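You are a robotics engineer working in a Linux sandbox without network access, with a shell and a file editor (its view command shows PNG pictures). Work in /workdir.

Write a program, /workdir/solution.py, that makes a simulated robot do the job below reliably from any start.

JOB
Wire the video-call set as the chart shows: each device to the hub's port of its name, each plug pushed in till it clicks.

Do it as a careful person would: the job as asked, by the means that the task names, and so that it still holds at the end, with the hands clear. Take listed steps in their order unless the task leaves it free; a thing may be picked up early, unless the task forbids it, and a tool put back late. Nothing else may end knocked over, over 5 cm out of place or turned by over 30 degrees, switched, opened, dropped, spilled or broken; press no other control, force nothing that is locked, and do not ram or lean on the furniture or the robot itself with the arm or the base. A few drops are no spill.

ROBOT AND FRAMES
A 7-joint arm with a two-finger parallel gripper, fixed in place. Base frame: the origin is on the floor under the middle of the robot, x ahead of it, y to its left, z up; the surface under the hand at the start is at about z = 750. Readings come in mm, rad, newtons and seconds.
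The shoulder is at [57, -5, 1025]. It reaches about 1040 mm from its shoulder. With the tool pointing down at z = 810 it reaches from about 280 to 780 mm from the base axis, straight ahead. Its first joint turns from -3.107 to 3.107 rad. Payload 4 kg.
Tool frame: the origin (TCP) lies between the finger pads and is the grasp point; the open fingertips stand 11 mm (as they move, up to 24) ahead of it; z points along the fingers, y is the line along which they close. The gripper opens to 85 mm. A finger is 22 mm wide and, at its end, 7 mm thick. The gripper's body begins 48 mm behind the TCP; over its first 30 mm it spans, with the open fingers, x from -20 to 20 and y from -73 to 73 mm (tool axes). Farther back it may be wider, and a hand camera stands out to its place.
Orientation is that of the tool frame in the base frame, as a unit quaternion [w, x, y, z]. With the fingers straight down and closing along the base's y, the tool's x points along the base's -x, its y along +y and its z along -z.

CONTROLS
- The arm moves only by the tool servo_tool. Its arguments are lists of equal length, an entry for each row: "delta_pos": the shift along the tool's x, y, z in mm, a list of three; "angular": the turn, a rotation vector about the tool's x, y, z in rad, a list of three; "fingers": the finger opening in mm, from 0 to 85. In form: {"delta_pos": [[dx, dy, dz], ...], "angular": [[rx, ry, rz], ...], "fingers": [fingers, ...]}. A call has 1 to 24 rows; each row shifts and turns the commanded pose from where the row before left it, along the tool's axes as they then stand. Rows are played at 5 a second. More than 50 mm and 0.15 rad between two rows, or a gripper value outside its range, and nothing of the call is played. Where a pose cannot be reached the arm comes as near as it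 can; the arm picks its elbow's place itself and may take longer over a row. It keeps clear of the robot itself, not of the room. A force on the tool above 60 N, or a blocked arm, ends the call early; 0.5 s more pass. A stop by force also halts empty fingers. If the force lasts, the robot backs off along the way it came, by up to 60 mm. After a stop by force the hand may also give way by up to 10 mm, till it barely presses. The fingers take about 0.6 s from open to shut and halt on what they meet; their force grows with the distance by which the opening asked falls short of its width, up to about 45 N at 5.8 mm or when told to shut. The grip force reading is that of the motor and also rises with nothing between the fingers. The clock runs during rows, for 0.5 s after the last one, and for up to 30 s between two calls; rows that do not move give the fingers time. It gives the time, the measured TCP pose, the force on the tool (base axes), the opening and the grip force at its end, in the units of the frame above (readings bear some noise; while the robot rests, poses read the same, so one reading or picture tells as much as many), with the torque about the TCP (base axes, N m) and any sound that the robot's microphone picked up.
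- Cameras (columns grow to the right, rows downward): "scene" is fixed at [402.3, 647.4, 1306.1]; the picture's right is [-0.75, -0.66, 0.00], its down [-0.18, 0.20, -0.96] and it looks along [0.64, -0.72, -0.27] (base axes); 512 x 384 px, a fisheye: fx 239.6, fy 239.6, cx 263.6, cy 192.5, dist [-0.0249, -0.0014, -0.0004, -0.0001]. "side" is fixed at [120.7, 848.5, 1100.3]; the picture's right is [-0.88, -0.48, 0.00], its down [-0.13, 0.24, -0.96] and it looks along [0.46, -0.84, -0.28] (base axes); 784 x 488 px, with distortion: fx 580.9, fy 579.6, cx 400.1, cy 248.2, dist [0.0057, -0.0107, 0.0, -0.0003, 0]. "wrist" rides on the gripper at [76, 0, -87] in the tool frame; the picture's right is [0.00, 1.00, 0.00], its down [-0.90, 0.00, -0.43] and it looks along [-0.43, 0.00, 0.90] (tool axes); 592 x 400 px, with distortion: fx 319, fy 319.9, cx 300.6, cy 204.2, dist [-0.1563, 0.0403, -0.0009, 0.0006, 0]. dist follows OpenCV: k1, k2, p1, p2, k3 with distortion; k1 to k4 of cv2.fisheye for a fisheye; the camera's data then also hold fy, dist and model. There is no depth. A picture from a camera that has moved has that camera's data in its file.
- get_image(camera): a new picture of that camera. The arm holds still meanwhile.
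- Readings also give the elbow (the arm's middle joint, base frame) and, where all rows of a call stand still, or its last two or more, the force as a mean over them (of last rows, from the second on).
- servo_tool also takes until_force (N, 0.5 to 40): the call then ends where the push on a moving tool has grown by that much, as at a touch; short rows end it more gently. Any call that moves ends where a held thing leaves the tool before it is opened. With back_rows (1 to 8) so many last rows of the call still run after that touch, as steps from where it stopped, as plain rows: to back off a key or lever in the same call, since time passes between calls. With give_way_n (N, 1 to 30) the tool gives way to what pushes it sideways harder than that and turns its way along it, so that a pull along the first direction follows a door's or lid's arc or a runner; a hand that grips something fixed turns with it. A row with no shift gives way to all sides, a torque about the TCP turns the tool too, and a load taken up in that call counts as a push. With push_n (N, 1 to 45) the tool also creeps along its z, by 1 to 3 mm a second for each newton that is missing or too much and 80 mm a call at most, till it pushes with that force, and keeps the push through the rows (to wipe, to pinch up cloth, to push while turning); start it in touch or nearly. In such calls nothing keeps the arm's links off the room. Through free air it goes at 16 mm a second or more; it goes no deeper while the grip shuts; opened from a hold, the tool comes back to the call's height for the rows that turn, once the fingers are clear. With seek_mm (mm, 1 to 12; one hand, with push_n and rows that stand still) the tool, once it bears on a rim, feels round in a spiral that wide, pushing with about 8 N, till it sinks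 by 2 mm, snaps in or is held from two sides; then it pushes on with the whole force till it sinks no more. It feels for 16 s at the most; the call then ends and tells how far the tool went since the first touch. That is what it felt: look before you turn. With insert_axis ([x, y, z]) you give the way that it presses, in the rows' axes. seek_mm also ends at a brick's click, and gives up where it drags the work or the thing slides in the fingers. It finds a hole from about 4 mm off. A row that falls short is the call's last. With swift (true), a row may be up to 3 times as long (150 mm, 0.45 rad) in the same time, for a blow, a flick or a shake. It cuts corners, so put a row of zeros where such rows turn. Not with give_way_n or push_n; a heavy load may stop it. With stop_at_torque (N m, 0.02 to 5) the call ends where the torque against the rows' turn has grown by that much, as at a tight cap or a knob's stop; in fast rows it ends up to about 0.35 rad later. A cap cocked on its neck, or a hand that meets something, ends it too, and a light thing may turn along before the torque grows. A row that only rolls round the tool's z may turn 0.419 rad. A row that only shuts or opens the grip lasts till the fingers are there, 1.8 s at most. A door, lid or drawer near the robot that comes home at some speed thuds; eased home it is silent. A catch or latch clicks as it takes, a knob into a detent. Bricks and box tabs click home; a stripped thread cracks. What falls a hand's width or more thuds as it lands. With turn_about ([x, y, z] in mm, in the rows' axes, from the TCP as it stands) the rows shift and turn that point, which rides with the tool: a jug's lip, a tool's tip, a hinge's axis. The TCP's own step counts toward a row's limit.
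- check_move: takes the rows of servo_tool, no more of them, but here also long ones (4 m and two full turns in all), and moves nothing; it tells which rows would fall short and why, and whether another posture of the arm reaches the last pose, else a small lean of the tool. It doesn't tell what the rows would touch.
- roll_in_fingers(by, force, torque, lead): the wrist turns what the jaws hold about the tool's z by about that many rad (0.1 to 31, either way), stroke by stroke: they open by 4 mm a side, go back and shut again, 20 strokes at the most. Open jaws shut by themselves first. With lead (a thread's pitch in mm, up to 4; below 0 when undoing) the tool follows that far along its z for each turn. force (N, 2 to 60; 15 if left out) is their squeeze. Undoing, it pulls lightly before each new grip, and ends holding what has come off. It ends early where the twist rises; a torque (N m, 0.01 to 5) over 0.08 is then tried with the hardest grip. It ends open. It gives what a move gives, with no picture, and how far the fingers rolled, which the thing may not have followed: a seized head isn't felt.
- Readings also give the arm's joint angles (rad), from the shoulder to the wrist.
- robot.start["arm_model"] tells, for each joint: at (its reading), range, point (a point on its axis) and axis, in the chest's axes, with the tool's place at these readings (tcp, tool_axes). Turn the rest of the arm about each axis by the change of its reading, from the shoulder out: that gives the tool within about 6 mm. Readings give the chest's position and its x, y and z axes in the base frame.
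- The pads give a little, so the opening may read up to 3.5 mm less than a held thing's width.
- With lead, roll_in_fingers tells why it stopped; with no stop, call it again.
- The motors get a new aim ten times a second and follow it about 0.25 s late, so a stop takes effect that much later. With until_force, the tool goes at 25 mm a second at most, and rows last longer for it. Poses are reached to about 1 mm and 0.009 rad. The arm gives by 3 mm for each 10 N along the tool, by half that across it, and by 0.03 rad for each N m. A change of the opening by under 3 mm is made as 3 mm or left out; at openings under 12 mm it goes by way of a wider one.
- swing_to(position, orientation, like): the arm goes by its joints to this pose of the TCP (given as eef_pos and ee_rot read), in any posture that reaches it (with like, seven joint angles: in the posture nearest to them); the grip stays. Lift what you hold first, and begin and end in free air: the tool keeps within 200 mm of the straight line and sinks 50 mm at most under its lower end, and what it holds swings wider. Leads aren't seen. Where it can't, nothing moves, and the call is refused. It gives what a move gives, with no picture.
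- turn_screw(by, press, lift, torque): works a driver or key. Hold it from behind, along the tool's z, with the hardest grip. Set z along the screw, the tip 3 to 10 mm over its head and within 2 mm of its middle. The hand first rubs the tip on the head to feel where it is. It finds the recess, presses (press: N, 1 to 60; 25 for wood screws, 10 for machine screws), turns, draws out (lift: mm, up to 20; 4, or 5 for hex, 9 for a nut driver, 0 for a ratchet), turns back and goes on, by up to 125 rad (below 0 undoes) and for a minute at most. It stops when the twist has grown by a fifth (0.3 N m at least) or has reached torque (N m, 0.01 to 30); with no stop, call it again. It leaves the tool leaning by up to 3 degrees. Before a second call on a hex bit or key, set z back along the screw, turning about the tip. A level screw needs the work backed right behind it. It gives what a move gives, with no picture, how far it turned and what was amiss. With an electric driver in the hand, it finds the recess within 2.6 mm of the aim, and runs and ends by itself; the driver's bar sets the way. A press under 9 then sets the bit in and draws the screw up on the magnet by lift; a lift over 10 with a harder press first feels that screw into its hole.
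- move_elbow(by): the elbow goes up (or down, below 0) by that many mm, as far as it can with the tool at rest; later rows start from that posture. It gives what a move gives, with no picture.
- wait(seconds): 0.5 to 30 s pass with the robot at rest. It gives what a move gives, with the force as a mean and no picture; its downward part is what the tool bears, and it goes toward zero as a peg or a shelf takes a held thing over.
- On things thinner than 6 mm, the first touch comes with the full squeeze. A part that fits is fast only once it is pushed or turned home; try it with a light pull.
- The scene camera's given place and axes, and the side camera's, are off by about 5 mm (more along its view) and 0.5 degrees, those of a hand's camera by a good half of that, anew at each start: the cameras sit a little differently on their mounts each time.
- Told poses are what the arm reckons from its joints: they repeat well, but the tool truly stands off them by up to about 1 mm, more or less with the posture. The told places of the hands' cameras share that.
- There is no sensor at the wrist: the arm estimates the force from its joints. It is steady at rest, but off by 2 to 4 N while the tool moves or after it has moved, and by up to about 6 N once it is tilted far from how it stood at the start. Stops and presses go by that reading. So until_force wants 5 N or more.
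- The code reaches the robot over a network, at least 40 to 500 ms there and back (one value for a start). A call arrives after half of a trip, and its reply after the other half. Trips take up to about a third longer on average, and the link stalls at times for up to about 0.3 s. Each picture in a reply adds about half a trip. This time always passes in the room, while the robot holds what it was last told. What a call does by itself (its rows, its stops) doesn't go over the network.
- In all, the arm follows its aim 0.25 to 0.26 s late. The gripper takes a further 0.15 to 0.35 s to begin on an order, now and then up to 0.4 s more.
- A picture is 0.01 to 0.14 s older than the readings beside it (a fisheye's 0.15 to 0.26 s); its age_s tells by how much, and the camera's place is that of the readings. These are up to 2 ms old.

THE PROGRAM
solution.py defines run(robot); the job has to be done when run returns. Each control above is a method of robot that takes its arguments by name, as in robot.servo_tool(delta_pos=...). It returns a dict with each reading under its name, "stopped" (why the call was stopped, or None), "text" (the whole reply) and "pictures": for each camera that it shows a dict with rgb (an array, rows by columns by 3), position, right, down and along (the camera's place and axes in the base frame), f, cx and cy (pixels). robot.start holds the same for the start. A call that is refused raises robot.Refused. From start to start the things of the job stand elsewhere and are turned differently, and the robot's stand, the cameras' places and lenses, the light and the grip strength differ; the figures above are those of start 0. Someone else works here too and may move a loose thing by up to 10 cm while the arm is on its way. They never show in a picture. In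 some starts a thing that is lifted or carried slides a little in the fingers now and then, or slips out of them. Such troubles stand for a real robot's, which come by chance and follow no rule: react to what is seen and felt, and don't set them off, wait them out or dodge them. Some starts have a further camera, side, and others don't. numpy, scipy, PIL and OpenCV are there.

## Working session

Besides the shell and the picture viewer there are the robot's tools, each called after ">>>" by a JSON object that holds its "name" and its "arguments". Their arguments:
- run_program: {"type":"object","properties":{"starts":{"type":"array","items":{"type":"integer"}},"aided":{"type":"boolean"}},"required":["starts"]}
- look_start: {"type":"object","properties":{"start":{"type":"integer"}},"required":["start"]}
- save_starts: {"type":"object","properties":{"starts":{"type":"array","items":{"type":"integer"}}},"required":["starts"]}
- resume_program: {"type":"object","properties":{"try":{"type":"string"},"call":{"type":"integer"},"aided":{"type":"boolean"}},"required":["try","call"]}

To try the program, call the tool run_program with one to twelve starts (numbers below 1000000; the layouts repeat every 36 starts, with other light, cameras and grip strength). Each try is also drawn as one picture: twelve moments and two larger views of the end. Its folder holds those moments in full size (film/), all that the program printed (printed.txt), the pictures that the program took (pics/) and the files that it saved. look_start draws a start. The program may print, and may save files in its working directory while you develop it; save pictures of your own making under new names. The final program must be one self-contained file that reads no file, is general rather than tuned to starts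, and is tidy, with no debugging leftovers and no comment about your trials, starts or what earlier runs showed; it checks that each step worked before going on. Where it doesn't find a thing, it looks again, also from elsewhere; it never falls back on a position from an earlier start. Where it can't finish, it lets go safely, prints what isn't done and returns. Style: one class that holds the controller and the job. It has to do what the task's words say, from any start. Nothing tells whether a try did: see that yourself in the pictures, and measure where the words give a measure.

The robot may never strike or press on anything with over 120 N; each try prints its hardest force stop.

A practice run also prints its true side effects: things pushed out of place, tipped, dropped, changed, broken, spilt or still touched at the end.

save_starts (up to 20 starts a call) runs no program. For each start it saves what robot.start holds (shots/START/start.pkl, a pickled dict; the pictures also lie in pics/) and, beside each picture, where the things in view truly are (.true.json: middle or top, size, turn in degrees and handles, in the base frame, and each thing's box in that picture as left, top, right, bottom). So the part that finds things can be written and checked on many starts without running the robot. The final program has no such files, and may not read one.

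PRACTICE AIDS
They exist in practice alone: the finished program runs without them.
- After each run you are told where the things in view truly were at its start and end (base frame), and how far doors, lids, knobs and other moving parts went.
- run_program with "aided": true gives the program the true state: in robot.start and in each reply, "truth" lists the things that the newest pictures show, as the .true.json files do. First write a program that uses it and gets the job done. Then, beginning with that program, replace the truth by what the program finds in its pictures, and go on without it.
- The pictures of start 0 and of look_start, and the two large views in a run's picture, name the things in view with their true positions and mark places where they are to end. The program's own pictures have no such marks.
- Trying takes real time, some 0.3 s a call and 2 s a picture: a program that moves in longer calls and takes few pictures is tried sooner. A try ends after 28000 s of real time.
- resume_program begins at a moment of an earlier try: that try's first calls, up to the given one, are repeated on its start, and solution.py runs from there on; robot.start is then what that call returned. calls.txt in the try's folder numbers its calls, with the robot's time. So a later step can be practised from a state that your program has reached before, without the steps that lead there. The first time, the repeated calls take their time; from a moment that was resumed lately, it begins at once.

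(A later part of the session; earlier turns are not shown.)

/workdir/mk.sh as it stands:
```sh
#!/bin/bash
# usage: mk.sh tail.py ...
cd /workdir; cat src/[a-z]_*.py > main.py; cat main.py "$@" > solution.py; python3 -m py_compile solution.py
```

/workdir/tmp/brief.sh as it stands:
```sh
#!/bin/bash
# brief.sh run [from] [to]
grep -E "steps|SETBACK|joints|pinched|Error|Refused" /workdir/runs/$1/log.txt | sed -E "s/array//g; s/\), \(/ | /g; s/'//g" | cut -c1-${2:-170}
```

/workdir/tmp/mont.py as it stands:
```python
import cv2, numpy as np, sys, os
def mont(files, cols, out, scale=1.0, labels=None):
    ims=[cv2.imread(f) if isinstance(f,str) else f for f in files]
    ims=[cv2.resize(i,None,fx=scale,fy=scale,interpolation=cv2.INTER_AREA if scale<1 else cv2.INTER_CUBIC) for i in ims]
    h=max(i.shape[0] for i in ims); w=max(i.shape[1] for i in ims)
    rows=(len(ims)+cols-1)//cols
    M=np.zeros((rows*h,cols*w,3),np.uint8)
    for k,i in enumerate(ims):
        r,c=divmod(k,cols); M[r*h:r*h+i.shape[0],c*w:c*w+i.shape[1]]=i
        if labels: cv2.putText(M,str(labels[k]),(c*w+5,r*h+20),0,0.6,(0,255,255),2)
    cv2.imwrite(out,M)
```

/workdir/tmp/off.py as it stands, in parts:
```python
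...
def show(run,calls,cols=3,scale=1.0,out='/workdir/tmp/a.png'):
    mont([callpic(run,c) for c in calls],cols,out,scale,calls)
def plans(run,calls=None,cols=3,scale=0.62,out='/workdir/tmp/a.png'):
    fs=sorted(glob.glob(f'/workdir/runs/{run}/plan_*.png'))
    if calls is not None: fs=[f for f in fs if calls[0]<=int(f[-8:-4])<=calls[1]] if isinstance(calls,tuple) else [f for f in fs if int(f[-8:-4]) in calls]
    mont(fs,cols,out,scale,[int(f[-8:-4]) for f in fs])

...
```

```bash
cd /workdir && tmp/brief.sh 028_start28 200 | tail -90
```

```text
[426 #231] steps [(5.0, carry, red, SPEAKER | 9.3, carry, white, POWER | 10.3, tug, green, None | 13.7, draw, red, None | 13.7, draw, white, None | 14.1, tug, red, None | 14.2, tug, white, None)] (-0.
[438 #236] pinched 3.2 38.4 [ 0.57 -0.94  4.01]
[470 #245] joints [0.737, 0.436, 0.199, 1.395, 0.056, 1.103, -0.585]
[470 #245] steps [(3.4, plug, red, SPEAKER | 5.1, plug, red, SPEAKER | 6.7, carry, red, SPEAKER)] None
[501 #268] joints [0.742, 0.44, 0.204, 1.395, 0.054, 1.1, -0.585]
[501 #268] steps [(1.5, tug, red, SPEAKER | 8.0, drag, red, None)] (3, ([-180.,  260.]), -0.5)
[510 #273] pinched 2.9 39.1 [-0.94 -0.65  5.47]
[523 #281] joints [0.73, 0.443, 0.195, 1.384, 0.051, 1.114, -0.578]
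[523 #281] steps [(0.0, plug, red, SPEAKER | 2.8, tug, red, SPEAKER | 4.5, plug, red, SPEAKER | 8.1, drag, red, None)] None
[558 #306] joints [-0.684, 0.469, -0.072, 1.34, -0.122, 1.133, 0.661]
[558 #306] steps [(5.4, carry, green, PANEL | 9.3, carry, white, POWER | 10.3, tug, green, None | 14.0, drag, green, None | 14.3, tug, white, None | 14.8, tug, white, None | 17.0, drag, white, None)] 
[569 #311] pinched 2.4 38.6 [0.75 1.16 2.59]
[601 #319] joints [-0.342, 0.267, -0.264, 1.655, 0.051, 0.983, 0.073]
[601 #319] steps [(5.5, carry, green, PANEL)] (-2.5, ([ -77.5, -157.5]), 0.0, False)
[605 #321] SETBACK the green lead isnt where it was
[617 #331] joints [-0.74, 0.473, -0.159, 1.344, -0.075, 1.126, 0.632]
[617 #331] steps [(4.4, carry, white, POWER | 11.0, carry, green, PANEL | 11.1, draw, green, None | 11.1, tug, green, None | 11.3, carry, green, PANEL | 11.5, draw, green, None | 11.8, tug, green, Non
[629 #336] pinched 3.2 38.7 [-0.07  0.36  2.88]
[658 #344] joints [-0.483, 0.33, -0.089, 1.557, -0.075, 1.026, 0.436]
[658 #344] steps [(2.7, plug, white, POWER | 4.1, plug, white, POWER | 6.2, carry, white, POWER)] None
[684 #364] joints [-0.375, 0.328, 0.066, 1.557, -0.148, 1.035, 0.497]
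[684 #364] steps [(0.0, plug, white, POWER | 1.5, tug, white, POWER | 3.3, plug, white, POWER | 8.0, drag, white, None)] None
[715 #388] joints [0.585, 0.668, -0.415, 1.047, 0.461, 1.328, -0.981]
[715 #388] steps [(5.9, carry, green, PANEL | 10.1, draw, green, None | 10.1, tug, green, None | 10.5, draw, green, None | 10.5, tug, green, None | 13.1, drag, green, None | 18.2, plug, green, PANEL)]
[725 #393] pinched 2.4 38.3 [ 1.14 -1.24  1.74]
[756 #402] joints [-0.131, 0.25, 0.01, 1.665, -0.052, 0.981, 0.164]
[756 #402] steps [(10.0, carry, green, PANEL | 11.4, carry, green, PANEL)] (37.5, ([-115.,  -15.]), 0.3, True)
[756 #402] SETBACK there is no good way to go on from this view
[768 #411] joints [0.752, 0.635, -0.058, 1.056, 0.22, 1.285, -0.841]
[768 #411] steps [(8.6, carry, green, PANEL | 9.5, carry, green, PANEL | 10.1, draw, green, None | 11.1, tug, green, None | 11.1, tug, green, None | 11.3, draw, green, None | 11.3, draw, green, None)]
[779 #416] pinched 0.0 31.6 [ 2.01 -1.2   1.41]
[779 #416] SETBACK the green cable isnt between the fingers, or not alone
[794 #427] joints [0.766, 0.63, -0.031, 1.061, 0.201, 1.279, -0.834]
[794 #427] steps [(10.1, draw, green, None | 10.1, carry, green, PANEL | 11.0, carry, green, PANEL | 11.1, tug, green, None | 11.1, tug, green, None | 11.3, draw, green, None | 11.3, draw, green, None
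[831 #443] joints [0.506, 0.7, -0.6, 1.045, 0.586, 1.367, -1.044]
[831 #443] steps [(7.6, carry, green, PANEL | 10.2, tug, green, None | 10.3, tug, green, None | 10.7, draw, green, None | 13.1, drag, green, None | 13.9, draw, green, None | 14.7, draw, green, None)] 
[842 #448] pinched 1.9 38.7 [0.65 0.02 2.5 ]
[873 #457] joints [-0.178, 0.255, -0.047, 1.66, -0.031, 0.986, 0.15]
[873 #457] steps [(11.5, carry, green, PANEL | 11.7, carry, green, PANEL)] (-7.5, ([-167.5,  -22.5]), 0.0, False)
[873 #457] SETBACK there is no good way to go on from this view
[885 #466] joints [0.733, 0.635, -0.101, 1.061, 0.25, 1.281, -0.86]
[885 #466] steps [(11.1, tug, green, None | 11.2, tug, green, None | 11.5, carry, green, PANEL | 11.7, carry, green, PANEL | 12.6, draw, green, None | 12.7, draw, green, None | 12.9, draw, green, None
[896 #471] pinched 2.4 38.5 [0.44 0.35 3.49]
[918 #485] joints [0.672, 0.642, -0.222, 1.058, 0.33, 1.293, -0.904]
[918 #485] steps [(12.7, tug, green, None | 12.8, tug, green, None | 12.8, draw, green, None | 12.8, draw, green, None | 13.7, draw, green, None | 13.9, carry, green, PANEL | 13.9, draw, green, None)]
[929 #490] pinched 3.2 38.7 [-1.04  0.22  4.67]
[952 #504] joints [0.623, 0.651, -0.326, 1.058, 0.4, 1.306, -0.942]
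[952 #504] steps [(12.2, carry, green, PANEL | 12.3, carry, green, PANEL | 12.5, draw, green, None | 12.8, draw, green, None | 12.8, draw, green, None | 13.1, draw, green, None | 14.1, drag, green, No
[958 #506] SETBACK the green lead isnt where it was
[970 #516] joints [0.621, 0.656, -0.339, 1.058, 0.412, 1.309, -0.956]
[970 #516] steps [(12.5, draw, green, None | 12.8, draw, green, None | 12.8, draw, green, None | 13.1, draw, green, None | 13.7, carry, green, PANEL | 13.9, carry, green, PANEL | 14.1, drag, green, No
[1014 #533] joints [-0.518, 0.461, 0.199, 1.358, -0.271, 1.147, 0.771]
[1014 #533] steps [(11.6, carry, green, PANEL | 12.0, carry, green, PANEL | 13.3, draw, green, None | 14.0, drag, green, None | 14.1, drag, green, None | 14.2, tug, green, None | 14.4, tug, green, Non
[1020 #535] SETBACK the green lead isnt where it was
[1033 #545] joints [-0.431, 0.473, 0.337, 1.351, -0.34, 1.173, 0.826]
[1033 #545] steps [(13.1, carry, green, PANEL | 13.3, draw, green, None | 13.6, carry, green, PANEL | 14.1, drag, green, None | 14.1, drag, green, None | 14.1, tug, green, None | 14.4, tug, green, Non
[1039 #547] SETBACK the green lead isnt where it was
[1051 #557] joints [-0.361, 0.48, 0.45, 1.358, -0.398, 1.182, 0.867]
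[1051 #557] steps [(13.3, draw, green, None | 14.1, drag, green, None | 14.1, drag, green, None | 14.2, tug, green, None | 14.4, tug, green, None | 15.0, carry, green, PANEL | 15.3, draw, green, None)
[1092 #574] joints [0.717, 0.637, -0.136, 1.061, 0.276, 1.283, -0.876]
[1092 #574] steps [(13.1, drag, green, None | 17.0, drag, green, None | 17.3, tug, green, None | 19.1, draw, green, None | 19.6, draw, green, None | 22.8, plug, green, PANEL)] (2, ([-225., -100.]))
[1103 #579] pinched 2.4 38.7 [-1.16  0.09  3.61]
[1125 #593] joints [0.616, 0.66, -0.346, 1.049, 0.414, 1.316, -0.955]
[1125 #593] steps [(14.1, tug, green, None | 14.2, tug, green, None | 14.5, carry, green, PANEL | 14.8, draw, green, None | 15.6, drag, green, None | 15.6, drag, green, None | 16.0, draw, green, None)
[1136 #598] pinched 2.9 38.9 [1.79 0.35 2.49]
[1158 #612] joints [0.586, 0.667, -0.41, 1.051, 0.457, 1.323, -0.981]
[1158 #612] steps [(15.5, drag, green, None | 15.5, drag, green, None | 15.7, tug, green, None | 15.8, tug, green, None | 16.1, carry, green, PANEL | 16.3, draw, green, None | 16.7, draw, green, None)
[1168 #617] pinched 2.9 38.9 [ 0.71 -1.79  2.76]
[1190 #631] joints [-0.845, 0.49, -0.339, 1.332, 0.028, 1.129, 0.553]
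[1190 #631] steps [(3.1, plug, green, PANEL | 4.4, plug, green, PANEL | 14.4, carry, green, PANEL | 18.5, draw, green, None | 18.6, tug, green, None | 18.9, tug, green, None | 18.9, draw, green, None)
[1217 #650] joints [0.037, 0.251, 0.223, 1.667, -0.119, 0.988, 0.234]
[1217 #650] steps [(0.0, plug, green, PANEL | 1.2, tug, green, PANEL | 4.5, plug, green, PANEL | 8.0, drag, green, None)] None
[1248 #670] SETBACK the green plug isnt in its port
[1259 #680] joints [0.431, 0.749, -0.799, 1.045, 0.737, 1.415, -1.127]
[1259 #680] steps [(1.5, tug, green, PANEL | 8.0, drag, green, None)] (31, ([ -70., -190.]), -1.1)
[1269 #685] pinched 3.2 38.6 [-0.4  -0.78  3.18]
[1286 #693] joints [-0.864, 0.44, -1.061, 1.637, 0.473, 1.063, -0.297]
[1289 #694] steps [(1.5, plug, green, PANEL | 3.1, tug, green, PANEL | 6.1, plug, green, PANEL | 8.1, drag, green, None)] None
[1297 #698] SETBACK the green plug isnt gripped by its sides
[1311 #709] joints [0.527, 0.693, -0.553, 1.044, 0.553, 1.358, -1.03]
[1311 #709] steps [(3.0, plug, green, PANEL | 3.1, tug, green, PANEL | 7.6, plug, green, PANEL | 8.1, drag, green, None)] None
[1320 #713] SETBACK the green plug isnt gripped by its sides
[1334 #724] joints [0.433, 0.75, -0.801, 1.038, 0.735, 1.424, -1.122]
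[1334 #724] steps [(3.1, tug, green, PANEL | 4.5, plug, green, PANEL | 8.0, drag, green, None | 9.1, plug, green, PANEL)] (7, ([-190., -170.]), -1.1)
[1344 #729] pinched 1.6 37.7 [ 1.02 -0.5   3.75]
[1360 #737] joints [-0.866, 0.435, -1.056, 1.642, 0.461, 1.056, -0.281]
[1364 #738] steps [(4.2, tug, green, PANEL | 4.5, plug, green, PANEL | 8.0, drag, green, None | 9.0, plug, green, PANEL)] (3, ([-190., -170.]), -1.1)
[1372 #743] pinched 2.4 36.7 [ 2.23 -1.28  4.11]
    raise RuntimeError("too many rounds")
RuntimeError: too many rounds
```

```bash
cd /workdir && cat tmp/off.py tmp/ed.py tmp/res.sh; grep -h SETBACK runs/028_start*/log.txt | sed -E 's/^\[[^]]*\] //' | sort | uniq -c
```

```text
import sys,glob,json,pickle,re
sys.path.insert(0,'/workdir'); sys.path.insert(0,'/workdir/tmp')
import numpy as np, cv2
import main as M
from main import *
from mont import mont
np.set_printoptions(precision=3,suppress=True,linewidth=200)
def pic(f):
    p=json.load(open(f[:-4]+'.json')); p['rgb']=cv2.imread(f)[...,::-1].copy(); return p
def job(run):
    s=int(re.search(r'start(\d+)',run).group(1))%36
    return WiringJob(Record(start=pickle.load(open(f'/workdir/shots/{s}/start.pkl','rb'))))
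def files(run): return sorted(glob.glob(f'/workdir/runs/{run}/pics/*wrist.png'))
def bgr(v,g=1.): return np.clip(v.rgb[...,::-1]*g,0,255).astype(np.uint8).copy()
import os
def calibrated(r,first=None):
    """job with calibration from a run's pictures (cached)"""
    j=job(r);c=f'/workdir/runs/{r}/calib.pkl'
    if os.path.exists(c):
        j.mount,j.rail,j.bloom=pickle.load(open(c,'rb'))[:3];return j
    fs=files(r)
    k=first if first is not None else (2 if r.startswith('012') else 3)
    v=j.view_of(pic(fs[k-1]),85);rough,_=spot_rail(v);j.rail,_=fit_rail(v,rough,LOOSE_RAIL)
    j.fit_mount([j.view_of(pic(f),85) for f in fs[k:k+7]])
    pickle.dump((j.mount,j.rail,j.bloom),open(c,'wb'));return j
RUNS=['012_start10','012_start24','012_start30']+['013_start%d'%s for s in (4,5,14,17,20,23,25,33)]
COL=dict(red=(0,0,255),blue=(255,120,0),green=(0,200,0),yellow=(0,220,255),white=(255,255,255))
def px(p): 
    p=np.asarray(p); return np.round(np.stack([PLAN_Y[-1]-p[...,1],PLAN_X[-1]-p[...,0]],-1)).astype(np.int32)
def planimg(maps):
    return np.clip(sum(maps[c][::-1,::-1,None]*np.array(COL[c])*0.6 for c in maps),0,255).astype(np.uint8).copy()

WiringJob.note=lambda self,*a: print(*a)

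def callpic(run,call):
    """file of the picture taken by this call"""
    calls=[int(l.split()[0]) for l in open(f'/workdir/runs/{run}/calls.txt') if 'get_image' in l]
    fs=[f for f in files(run) if not f.endswith('000_wrist.png')]
    return fs[max(k for k,c in enumerate(calls) if c<=call)]
def ck(run,call=None):
    """job restored from the last checkpoint at or before this call"""
    cs=sorted(int(re.search(r'ck_(\d+)',f).group(1)) for f in glob.glob(f'/workdir/runs/{run}/ck_*.pkl'))
    c=max(k for k in cs if call is None or k<=call)
    j=WiringJob.__new__(WiringJob); j.__dict__.update(pickle.load(open(f'/workdir/runs/{run}/ck_{c}.pkl','rb'))); return j
def show(run,calls,cols=3,scale=1.0,out='/workdir/tmp/a.png'):
    mont([callpic(run,c) for c in calls],cols,out,scale,calls)
def plans(run,calls=None,cols=3,scale=0.62,out='/workdir/tmp/a.png'):
    fs=sorted(glob.glob(f'/workdir/runs/{run}/plan_*.png'))
    if calls is not None: fs=[f for f in fs if calls[0]<=int(f[-8:-4])<=calls[1]] if isinstance(calls,tuple) else [f for f in fs if int(f[-8:-4]) in calls]
    mont(fs,cols,out,scale,[int(f[-8:-4]) for f in fs])

def scene_at(run,call):
    """job and views of the survey whose scene was logged at this call"""
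    j=ck(run,call-1)
    for k,v in dict(calibrated=True,blind=0,checked=set()).items(): j.__dict__.setdefault(k,v)
    cs=sorted(int(re.search(r'ck_(\d+)',f).group(1)) for f in glob.glob(f'/workdir/runs/{run}/ck_*.pkl'))
    c0=max(k for k in cs if k<=call-1)
    calls=[int(l.split()[0]) for l in open(f'/workdir/runs/{run}/calls.txt') if 'get_image' in l]
    views=[j.view_of(pic(callpic(run,c)),85) for c in calls if c0<c<=call]
    return j,views
def scene_calls(run):
    return [int(re.search(r'#(\d+)',l).group(1)) for l in open(f'/workdir/runs/{run}/log.txt') if '] scene' in l]
def draw(scene):
    im = np.clip(sum(scene.maps[c][::-1,::-1,None]*np.array(COL[c])*0.9 for c in scene.maps)+scene.fixed[::-1,::-1,None]*60,0,255).astype(np.uint8).copy()
    for l in scene.leads:
        cv2.polylines(im,[px(l.cable)],False,(255,0,255),1)
        for p in l.plugs:
            cv2.arrowedLine(im,tuple(px(p.at)),tuple(px(p.at+30*unit(p.yaw))),((255,0,255) if tip_is_free(scene,p) else (255,255,0)) if lies_free(scene,p) else (0,0,0),2)
    return im[:390,130:1130]
def sub(f, old, new):
    f='/workdir/src/'+f; s=open(f).read(); assert s.count(old)==1,(f,old[:50],s.count(old)); open(f,'w').write(s.replace(old,new))
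def repl(f, a, b, new):
    f='/workdir/src/'+f; s=open(f).read(); i=s.index(a); k=s.index(b,i) if b else len(s); open(f,'w').write(s[:i]+new+s[k:])
#!/bin/bash
# res.sh run call rounds : build a solution that goes on from a checkpoint
cd /workdir
cat > tmp/res.py <<EOT

def run(robot):
    j = Dev.resume(robot, "$1", $2)
    j.rounds, j.limit = 0, $3
    try:
        j.wire(j.row)
    except Exception as e:
        j.note(traceback.format_exc()); print(repr(e))
    print("home", len(j.home), "rounds", j.rounds, "setbacks", open("log.txt").read().count("SETBACK"))
EOT
./mk.sh tmp/dev.py tmp/res.py
      1 SETBACK the blue cable isn't between the fingers, or not alone
      1 SETBACK the green cable isn't between the fingers, or not alone
      4 SETBACK the green lead isn't where it was
      2 SETBACK the green plug isn't gripped by its sides
      1 SETBACK the green plug isn't in its port
      7 SETBACK there is no good way to go on from this view
```

```bash
cd /workdir/tmp && python3 -c "
from off import *
plans('028_start28',(300,640),3,0.62)
" && sed -n '/#631\]/,/#672\]/p' ../runs/028_start28/log.txt | cut -c1-220
```

```text
[1190 #631] joints [-0.845, 0.49, -0.339, 1.332, 0.028, 1.129, 0.553]
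[1190 #631] scene [('green', [([-210.0, -159.0], -0.9, 1.2), ([-147.0, 17.0], 0.2, 1.2)], 57, ['PANEL'], None)]
[1190 #631] steps [(3.1, 'plug', 'green', 'PANEL'), (4.4, 'plug', 'green', 'PANEL'), (14.4, 'carry', 'green', 'PANEL'), (18.5, 'draw', 'green', None), (18.6, 'tug', 'green', None), (18.9, 'tug', 'green', None), (18.9, 'd
[1195 #633] take green [-147.   17.] 0.2 tilt 0.6 moved [2.  0.5] 1.26 share 0.82
[1198 #635] gap 16.0 38.5 [-0.28 -1.51  0.99] [ 1.055  0.508  0.533  0.004 -0.    -0.003]
[1202 #638] in hand [ 0.185 -0.542 -0.     0.    -0.     0.002] 0.76 free [ 0.189  0.013  0.115  0.    -0.071  0.004] 0.77 rail [-0.03   0.062  0.395  0.001 -0.     0.   ] 139
[1205 #640] probe 0 1.1 tip [ 4.4 -0.3  0.9] F [-1.3 -1.1 -0.1]
[1207 #641]   push [ 6.  -0.1  1.1] tip [ 5.5 -0.5  1.1] F [-9.4 -1.7  1.6] rot [-0.003 -0.011  0.001] 16.0 []
[1208 #642]   push [10.  -0.3  2. ] tip [ 8.3 -0.2  0.6] F [-11.1  -1.2   0.6] rot [ 0.004 -0.006 -0.005] 16.0 []
[1210 #643]   push [14.  -0.5  2.8] tip [10.6 -0.2  0.8] F [-12.6  -1.    0.4] rot [-0.003 -0.006  0.003] 16.0 ['snap']
[1214 #647] seat green -22.0 0.2 0.89
[1214 #647] checkpoint [-345.0, -265.0, -110.0, -66.0, -22.0, 22.0, 66.0, 110.0, 185.0, 265.0, 345.0]
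[1217 #650] joints [0.037, 0.251, 0.223, 1.667, -0.119, 0.988, 0.234]
[1217 #650] scene [('green', [([-198.0, -154.0], -1.5, 1.1)], 65, ['PANEL'], -22.0)]
[1217 #650] steps [(0.0, 'plug', 'green', 'PANEL'), (1.2, 'tug', 'green', 'PANEL'), (4.5, 'plug', 'green', 'PANEL'), (8.0, 'drag', 'green', None)] None
[1221 #652] take green [-198. -154.] -1.46 tilt 0.6 moved [ 2. -1.] 1.16 share 0.61
[1224 #654] gap 16.0 39.1 [2.51 0.63 1.32] [-0.799  0.608 -0.262  0.006  0.003  0.001]
[1230 #657] in hand [ 1.83  -0.302  0.     0.    -0.    -0.015] 0.73 free [ 0.162  0.002  0.193  0.    -0.06  -0.005] 0.72 rail [-0.116 -0.014 -0.132  0.001 -0.    -0.   ] 108
[1236 #660] probe 0 1.1 tip [4.4 0.2 1.3] F [-0.7  0.2 -0.1]
[1237 #661]   push [6.  0.  1.1] tip [4.5 0.2 1.2] F [-11.4   1.    4. ] rot [-0.001 -0.01   0.002] 16.0 []
[1239 #662]   push [10.   0.1  2.3] tip [ 4.7 -0.1  1.9] F [-16.4   2.5   5.2] rot [ 0.001 -0.01  -0.002] 16.0 []
[1240 #663]   push [14.   0.4  3.6] tip [ 5.3 -0.6  2.6] F [-22.8   2.8   6.8] rot [-0.001 -0.013  0.004] 16.0 []
[1242 #664]   push [18.   0.8  5.1] tip [ 6.8 -0.7  4.1] F [-27.7   1.3   8.4] rot [ 0.004 -0.002  0.001] 16.0 []
[1243 #665]   push [22.   0.9  6.9] tip [ 7.  -0.7  4.2] F [-33.8   2.    8.8] rot [ 0.003 -0.008  0.003] 16.0 []
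[1244 #666]   push [26.   1.2  8.6] tip [ 9.1 -0.9  4.9] F [-36.4   2.7   9.1] rot [-0.001 -0.006 -0.004] 16.0 []
[1248 #670] seat green -185.0 3.3 0.09
[1248 #670] SETBACK the green plug isn't in its port
[1251 #672] checkpoint [-345.0, -265.0, -110.0, -66.0, -22.0, 22.0, 66.0, 110.0, 185.0, 265.0, 345.0]
```

View /workdir/tmp/a.png

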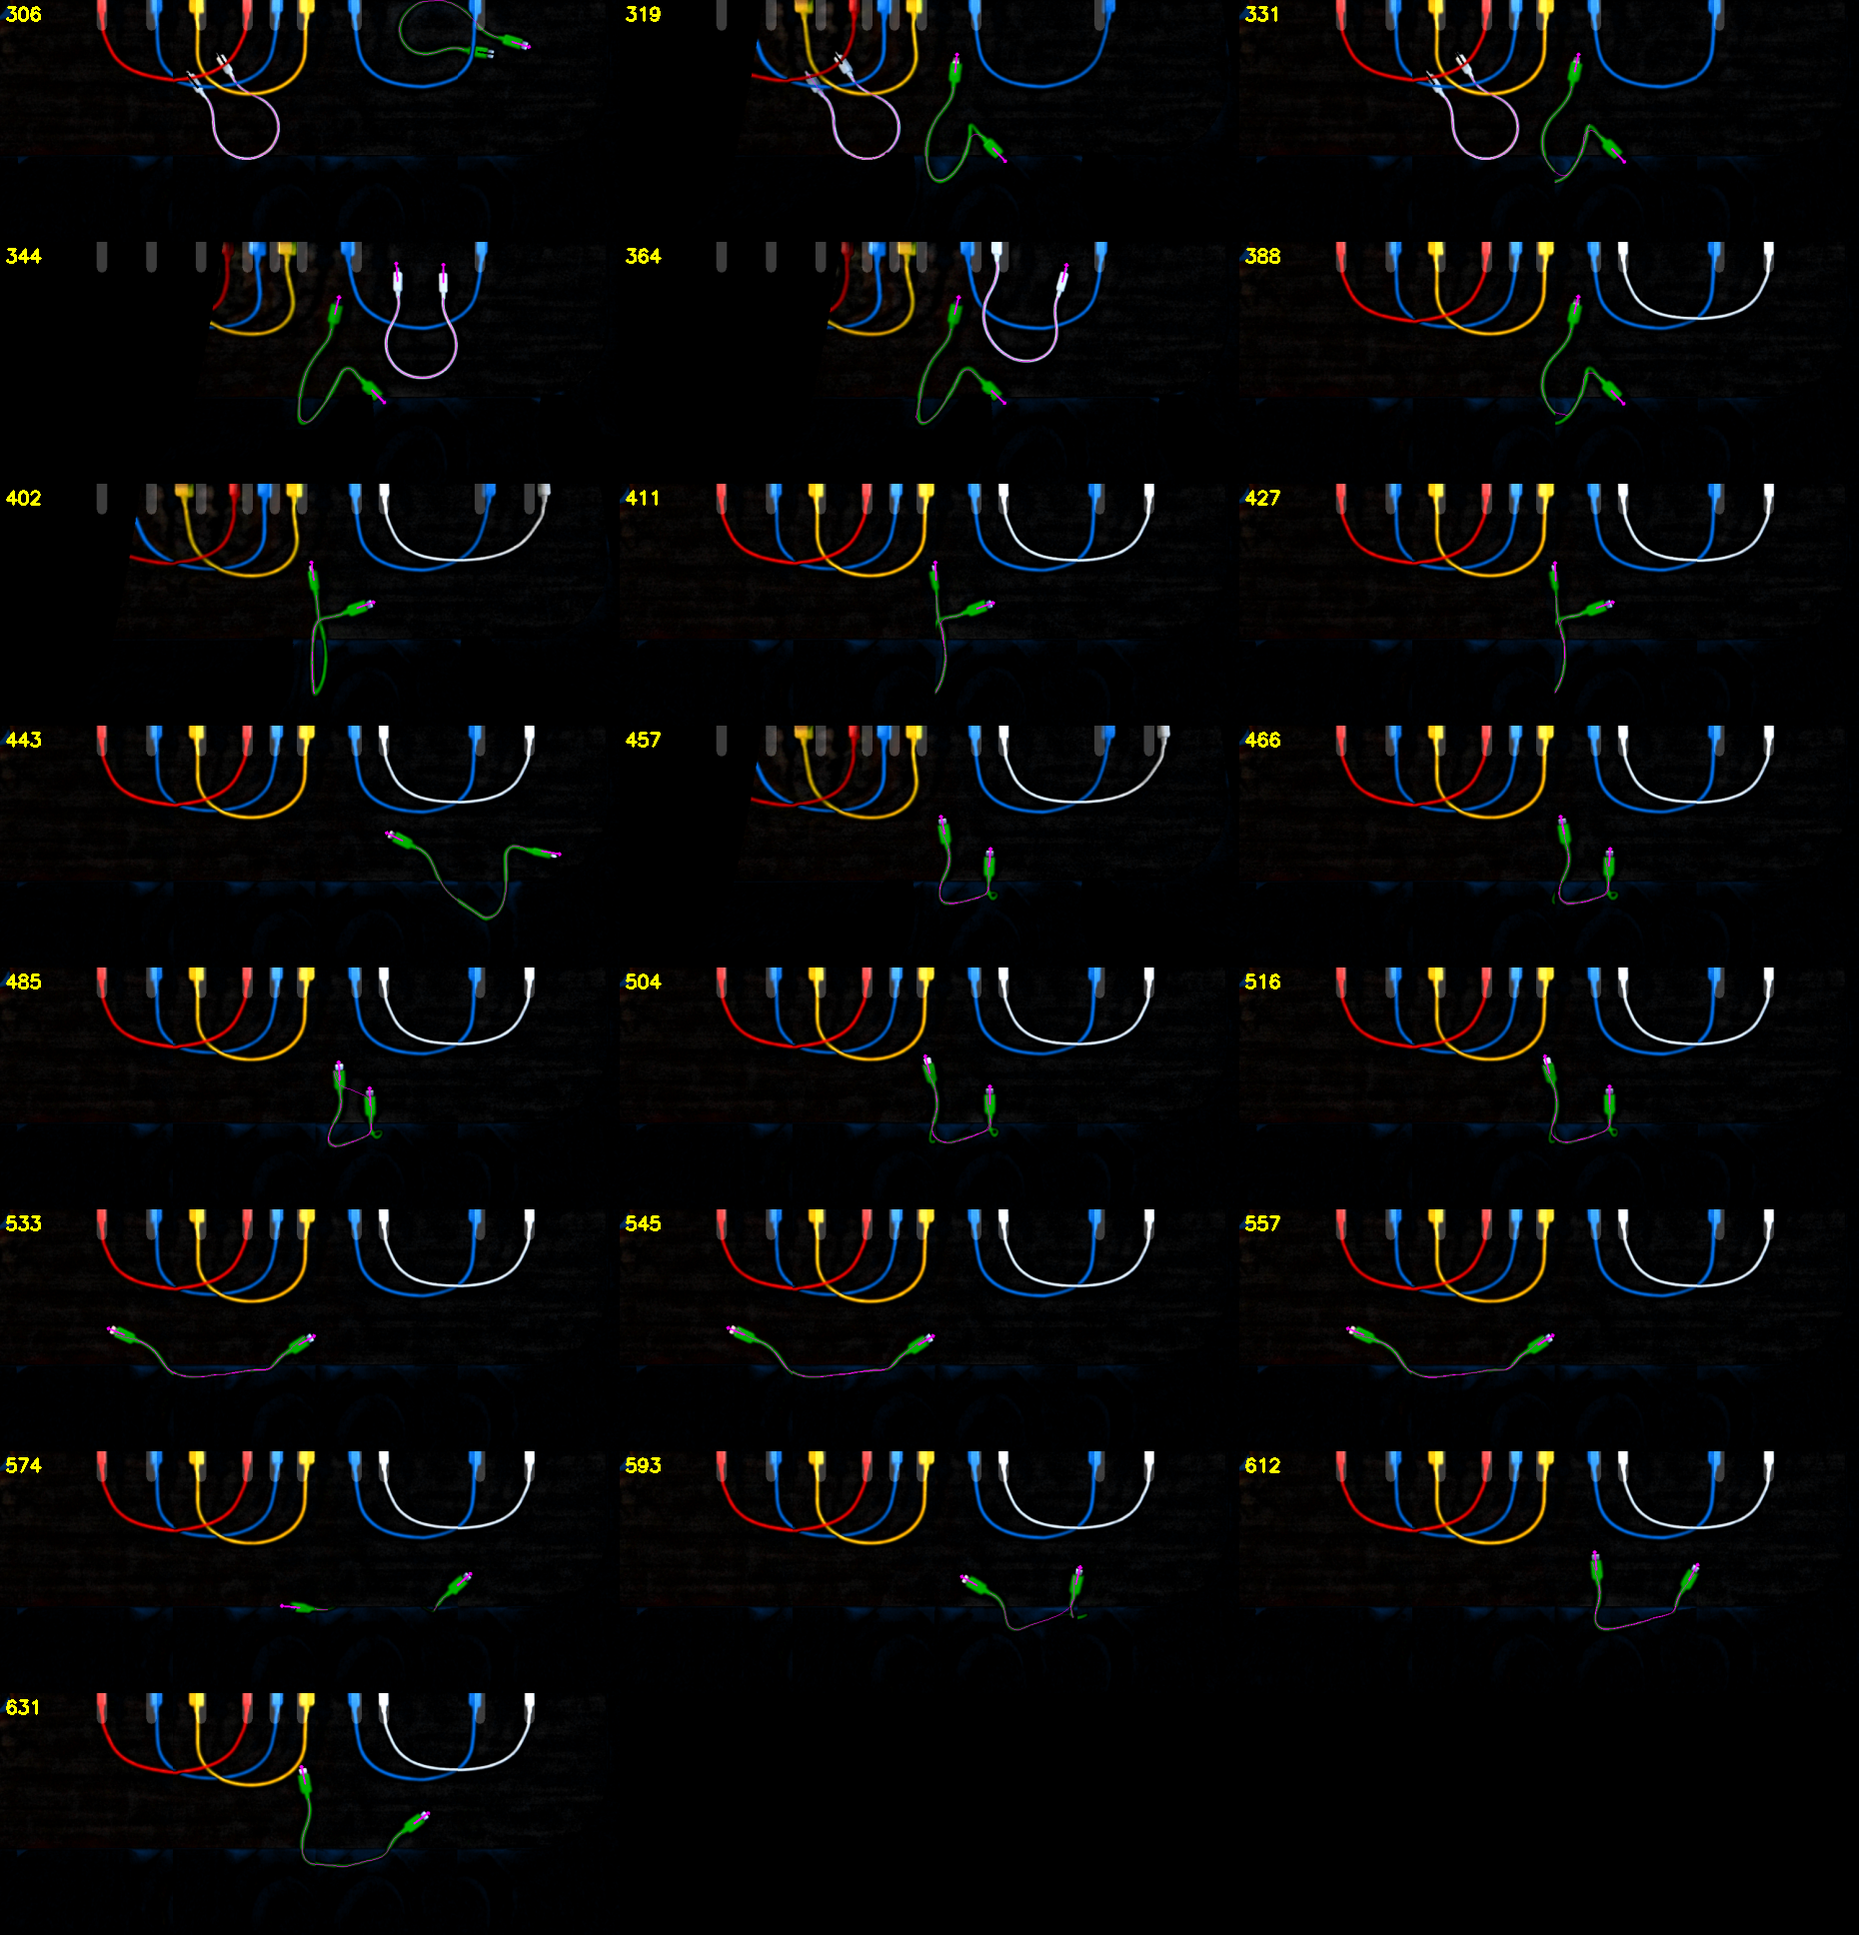

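```bash
cd /workdir/tmp && python3 -c "
from off import *
show('028_start28',[633,638,647,652,657,670,696,711,738],3,1.0)
" && sed -n '/#306\]/,/#321\]/p' ../runs/028_start28/log.txt | cut -c1-420
```

```text
[558 #306] joints [-0.684, 0.469, -0.072, 1.34, -0.122, 1.133, 0.661]
[558 #306] scene [('green', [([-68.0, -318.0], -1.9, 1.1), ([-84.0, -262.0], -1.7, 0.8)], 67, ['PANEL'], None), ('white', [([-103.0, 148.0], 0.6, 1.0), ([-142.0, 190.0], 0.7, 0.6)], 66, ['POWER'], None)]
[558 #306] steps [(5.4, 'carry', 'green', 'PANEL'), (9.3, 'carry', 'white', 'POWER'), (10.3, 'tug', 'green', None), (14.0, 'drag', 'green', None), (14.3, 'tug', 'white', None), (14.8, 'tug', 'white', None), (17.0, 'drag', 'white', None)] (-35.0, array([-145. ,  -52.5]), 0.0, True)
[564 #308] pinch green [ -45. -135.] shift [-0.1 -1. ] 0.88
[569 #311] pinched 2.4 38.6 [0.75 1.16 2.59]
[589 #313] carried 2.4 [-0.83 -1.52 -0.45]
[597 #316] checkpoint [-265.0, -66.0, 22.0, 66.0, 110.0, 185.0, 265.0, 345.0]
[601 #319] joints [-0.342, 0.267, -0.264, 1.655, 0.051, 0.983, 0.073]
[601 #319] scene [('green', [([-240.0, -93.0], -2.4, 1.3), ([-117.0, -32.0], -0.1, 1.2)], 58, ['PANEL'], None), ('white', [([-104.0, 150.0], 0.6, 0.9)], 77, ['POWER'], None)]
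[601 #319] steps [(5.5, 'carry', 'green', 'PANEL')] (-2.5, array([ -77.5, -157.5]), 0.0, False)
[605 #321] pinch green [-275.   11.] shift [ 2.2 -6.6] 0.24
```

View /workdir/tmp/a.png

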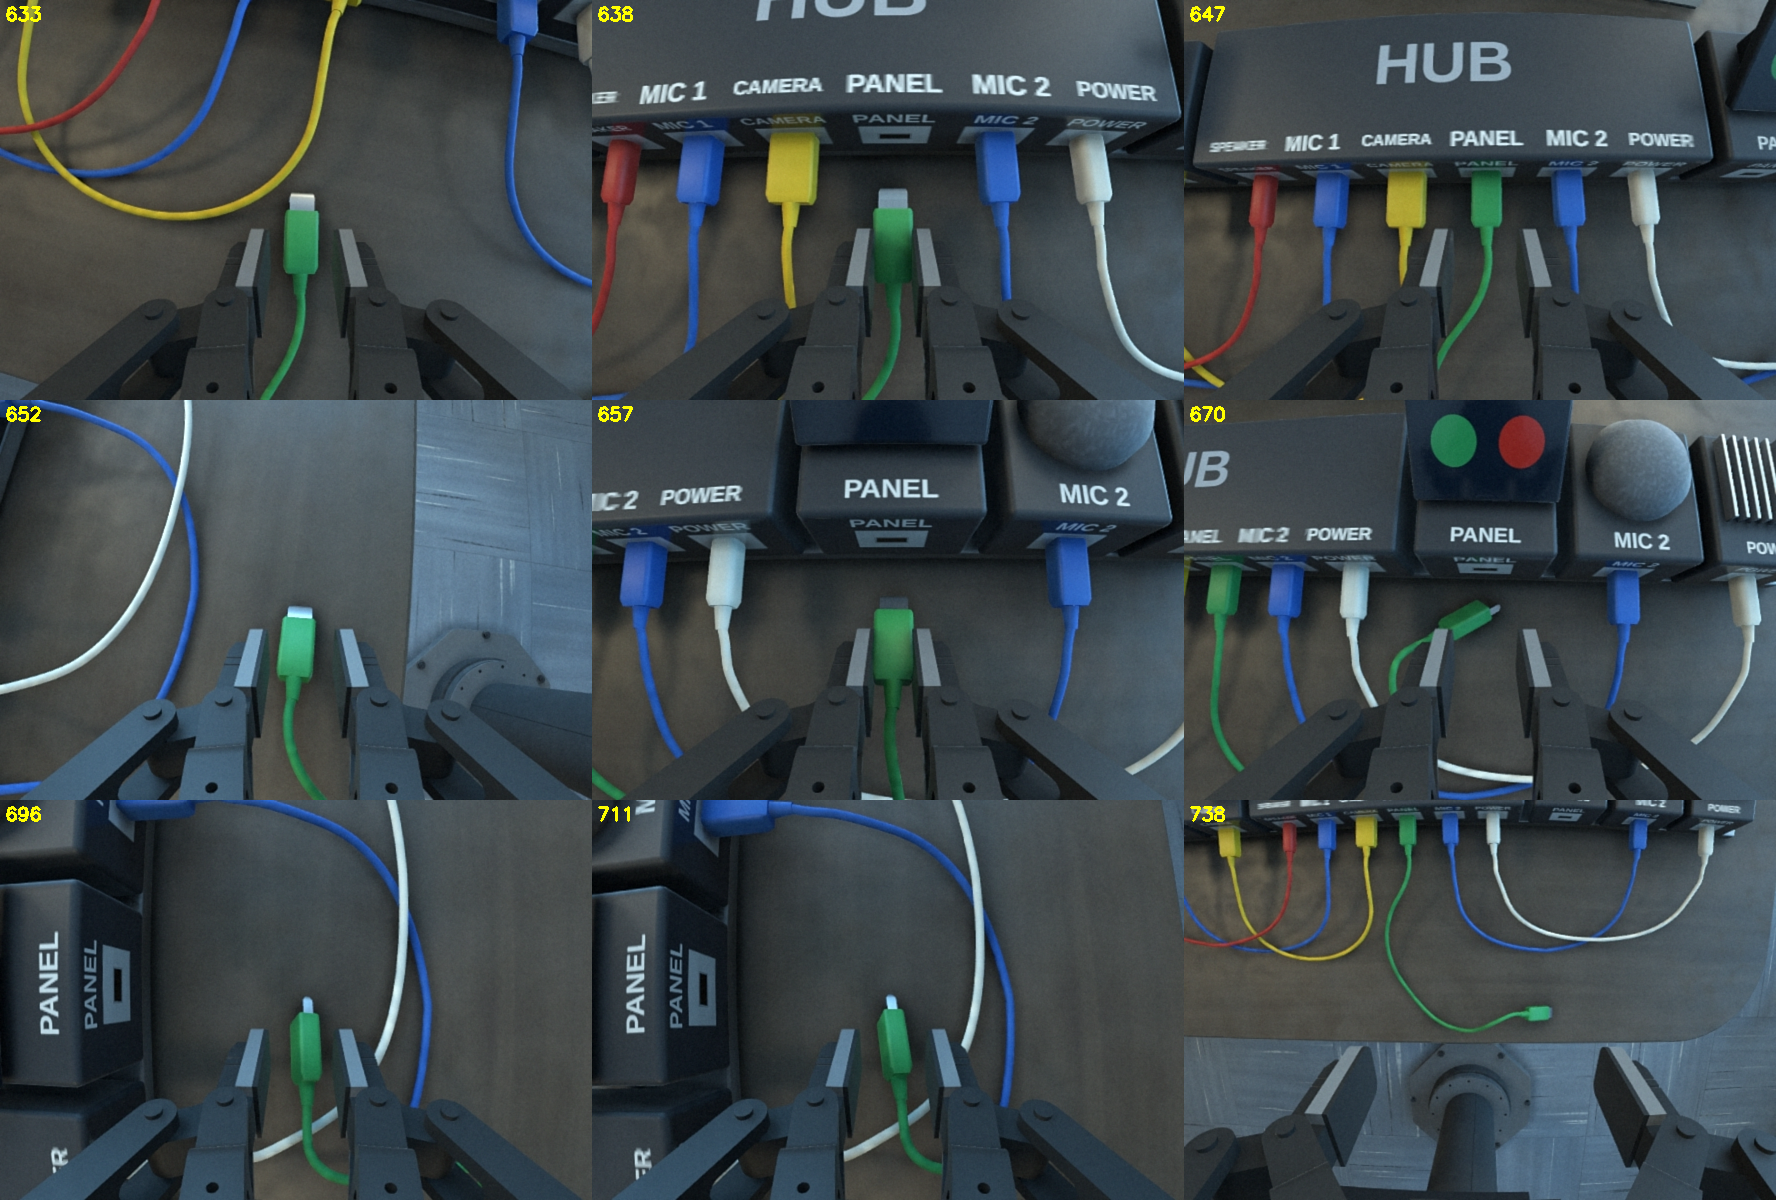

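```bash
cd /workdir/tmp && cat presses.py | head -40; python3 presses.py '/workdir/runs/028_*' '/workdir/runs/024_*' | tail -40; python3 -c "
from off import *
plans('028_start28',(0,306),3,0.62)
"
```

```text
import sys,glob,re,numpy as np
rows=[]
for pat in sys.argv[1:]:
  for f in sorted(glob.glob(f'/workdir/runs/{pat}/log.txt')):
    cur=None
    for l in open(f):
        w=l.split()
        if len(w)<3: continue
        if w[2]=='take': col=w[3]
        if w[2] in('probe','seat','SETBACK') and cur:
            cur['end']=w[2] if w[2]!='seat' else ('snap' if cur['snap'] else 'seat'+w[5]); rows.append(cur); cur=None
        if w[2]=='probe':
            t=[float(x) for x in re.search(r'tip \[([^\]]*)',l).group(1).split()]
            cur=dict(run=f.split('/')[-2],call=w[1],col=col,tip=t,seq=[],snap=False,probe=(w[3],w[4]))
        if w[2]=='push' and cur:
            t=[float(x) for x in re.search(r'tip \[([^\]]*)',l).group(1).split()];F=-float(re.search(r'F \[\s*(\S+)',l).group(1))
            cur['seq'].append((t[0],F)); cur['snap']='snap' in l
for r in rows:
    if r['end']!='snap' or r['probe']!=('0.3','1'): print(r['run'][1:],r['call'],r['col'],r['probe'],r['tip'],' '.join(f'{a}/{b:.0f}' for a,b in r['seq']),r['end'])
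for c in ('red','blue','yellow','green','white'):
    ok=[r for r in rows if r['col']==c and r['end']=='snap']
    d=lambda r,F:next((a for a,b in r['seq'] if b>=F),None)
    print(c,len(ok),'first',np.percentile([r['tip'][0] for r in ok],[0,10,50,100]).round(1),*[f"@{F}:{np.sort([d(r,F) for r in ok if d(r,F) is not None])[:5]}" for F in (14,19)],'maxF',np.percentile([max(b for a,b in r['seq']) for r in ok],[10,50,90,100]).round())
print('---')
fin=[]
for pat in sys.argv[1:]:
  for f in sorted(glob.glob(f'/workdir/runs/{pat}/log.txt')):
    L=open(f).read().split('\n')
    for i,l in enumerate(L):
        if ' take ' in l: col=l.split()[3]
        if 'push' in l and 'snap' in l and float(l.split(']')[-2].split()[0])>8:
            t=[float(x) for x in re.search(r'tip \[([^\]]*)',l).group(1).split()];F=[float(x) for x in re.search(r'F \[([^\]]*)',l).group(1).split()]
            fin.append((col,t[1],t[2],F[1],F[2]))
for c in ('red','blue','yellow','green','white'):
    a=np.array([x[1:] for x in fin if x[0]==c]); p=np.array([r['tip'] for r in rows if r['col']==c and r['probe']==('0.3','1') and r['end']=='snap']); m=[r['tip'][1:] for r in rows if r['col']==c and r['probe']==('0.3','1') and r['end']=='probe']
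    print(c,'final y,z,Fy,Fz',a.mean(0).round(2),a.std(0).round(2),'first hit',p.mean(0).round(2),p.std(0).round(2),'miss',np.mean(m,0).round(2) if m else None,len(m))Traceback (most recent call last):
  File "/workdir/tmp/presses.py", line 23, in <module>
    print(c,len(ok),'first',np.percentile([r['tip'][0] for r in ok],[0,10,50,100]).round(1),*[f"@{F}:{np.sort([d(r,F) for r in ok if d(r,F) is not None])[:5]}" for F in (14,19)],'maxF',np.percentile([max(b for a,b in r['seq']) for r in ok],[10,50,90,100]).round())
                            ~~~~~~~~~~~~~^^^^^^^^^^^^^^^^^^^^^^^^^^^^^^^^^^^^^^^^^
    return _quantile_unchecked(
        a, q, axis, out, overwrite_input, method, keepdims, weights)
    return _ureduce(a,
                    func=_quantile_ureduce_func,
    ...<5 lines>...
                    overwrite_input=overwrite_input,
                    method=method)
    r = func(a, **kwargs)
    result = _quantile(arr,
                       quantiles=q,
    ...<2 lines>...
                       out=out,
                       weights=wgt)
    slices_having_nans = np.isnan(arr[-1, ...])
                                  ~~~^^^^^^^^^
IndexError: index -1 is out of bounds for axis 0 with size 0
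```

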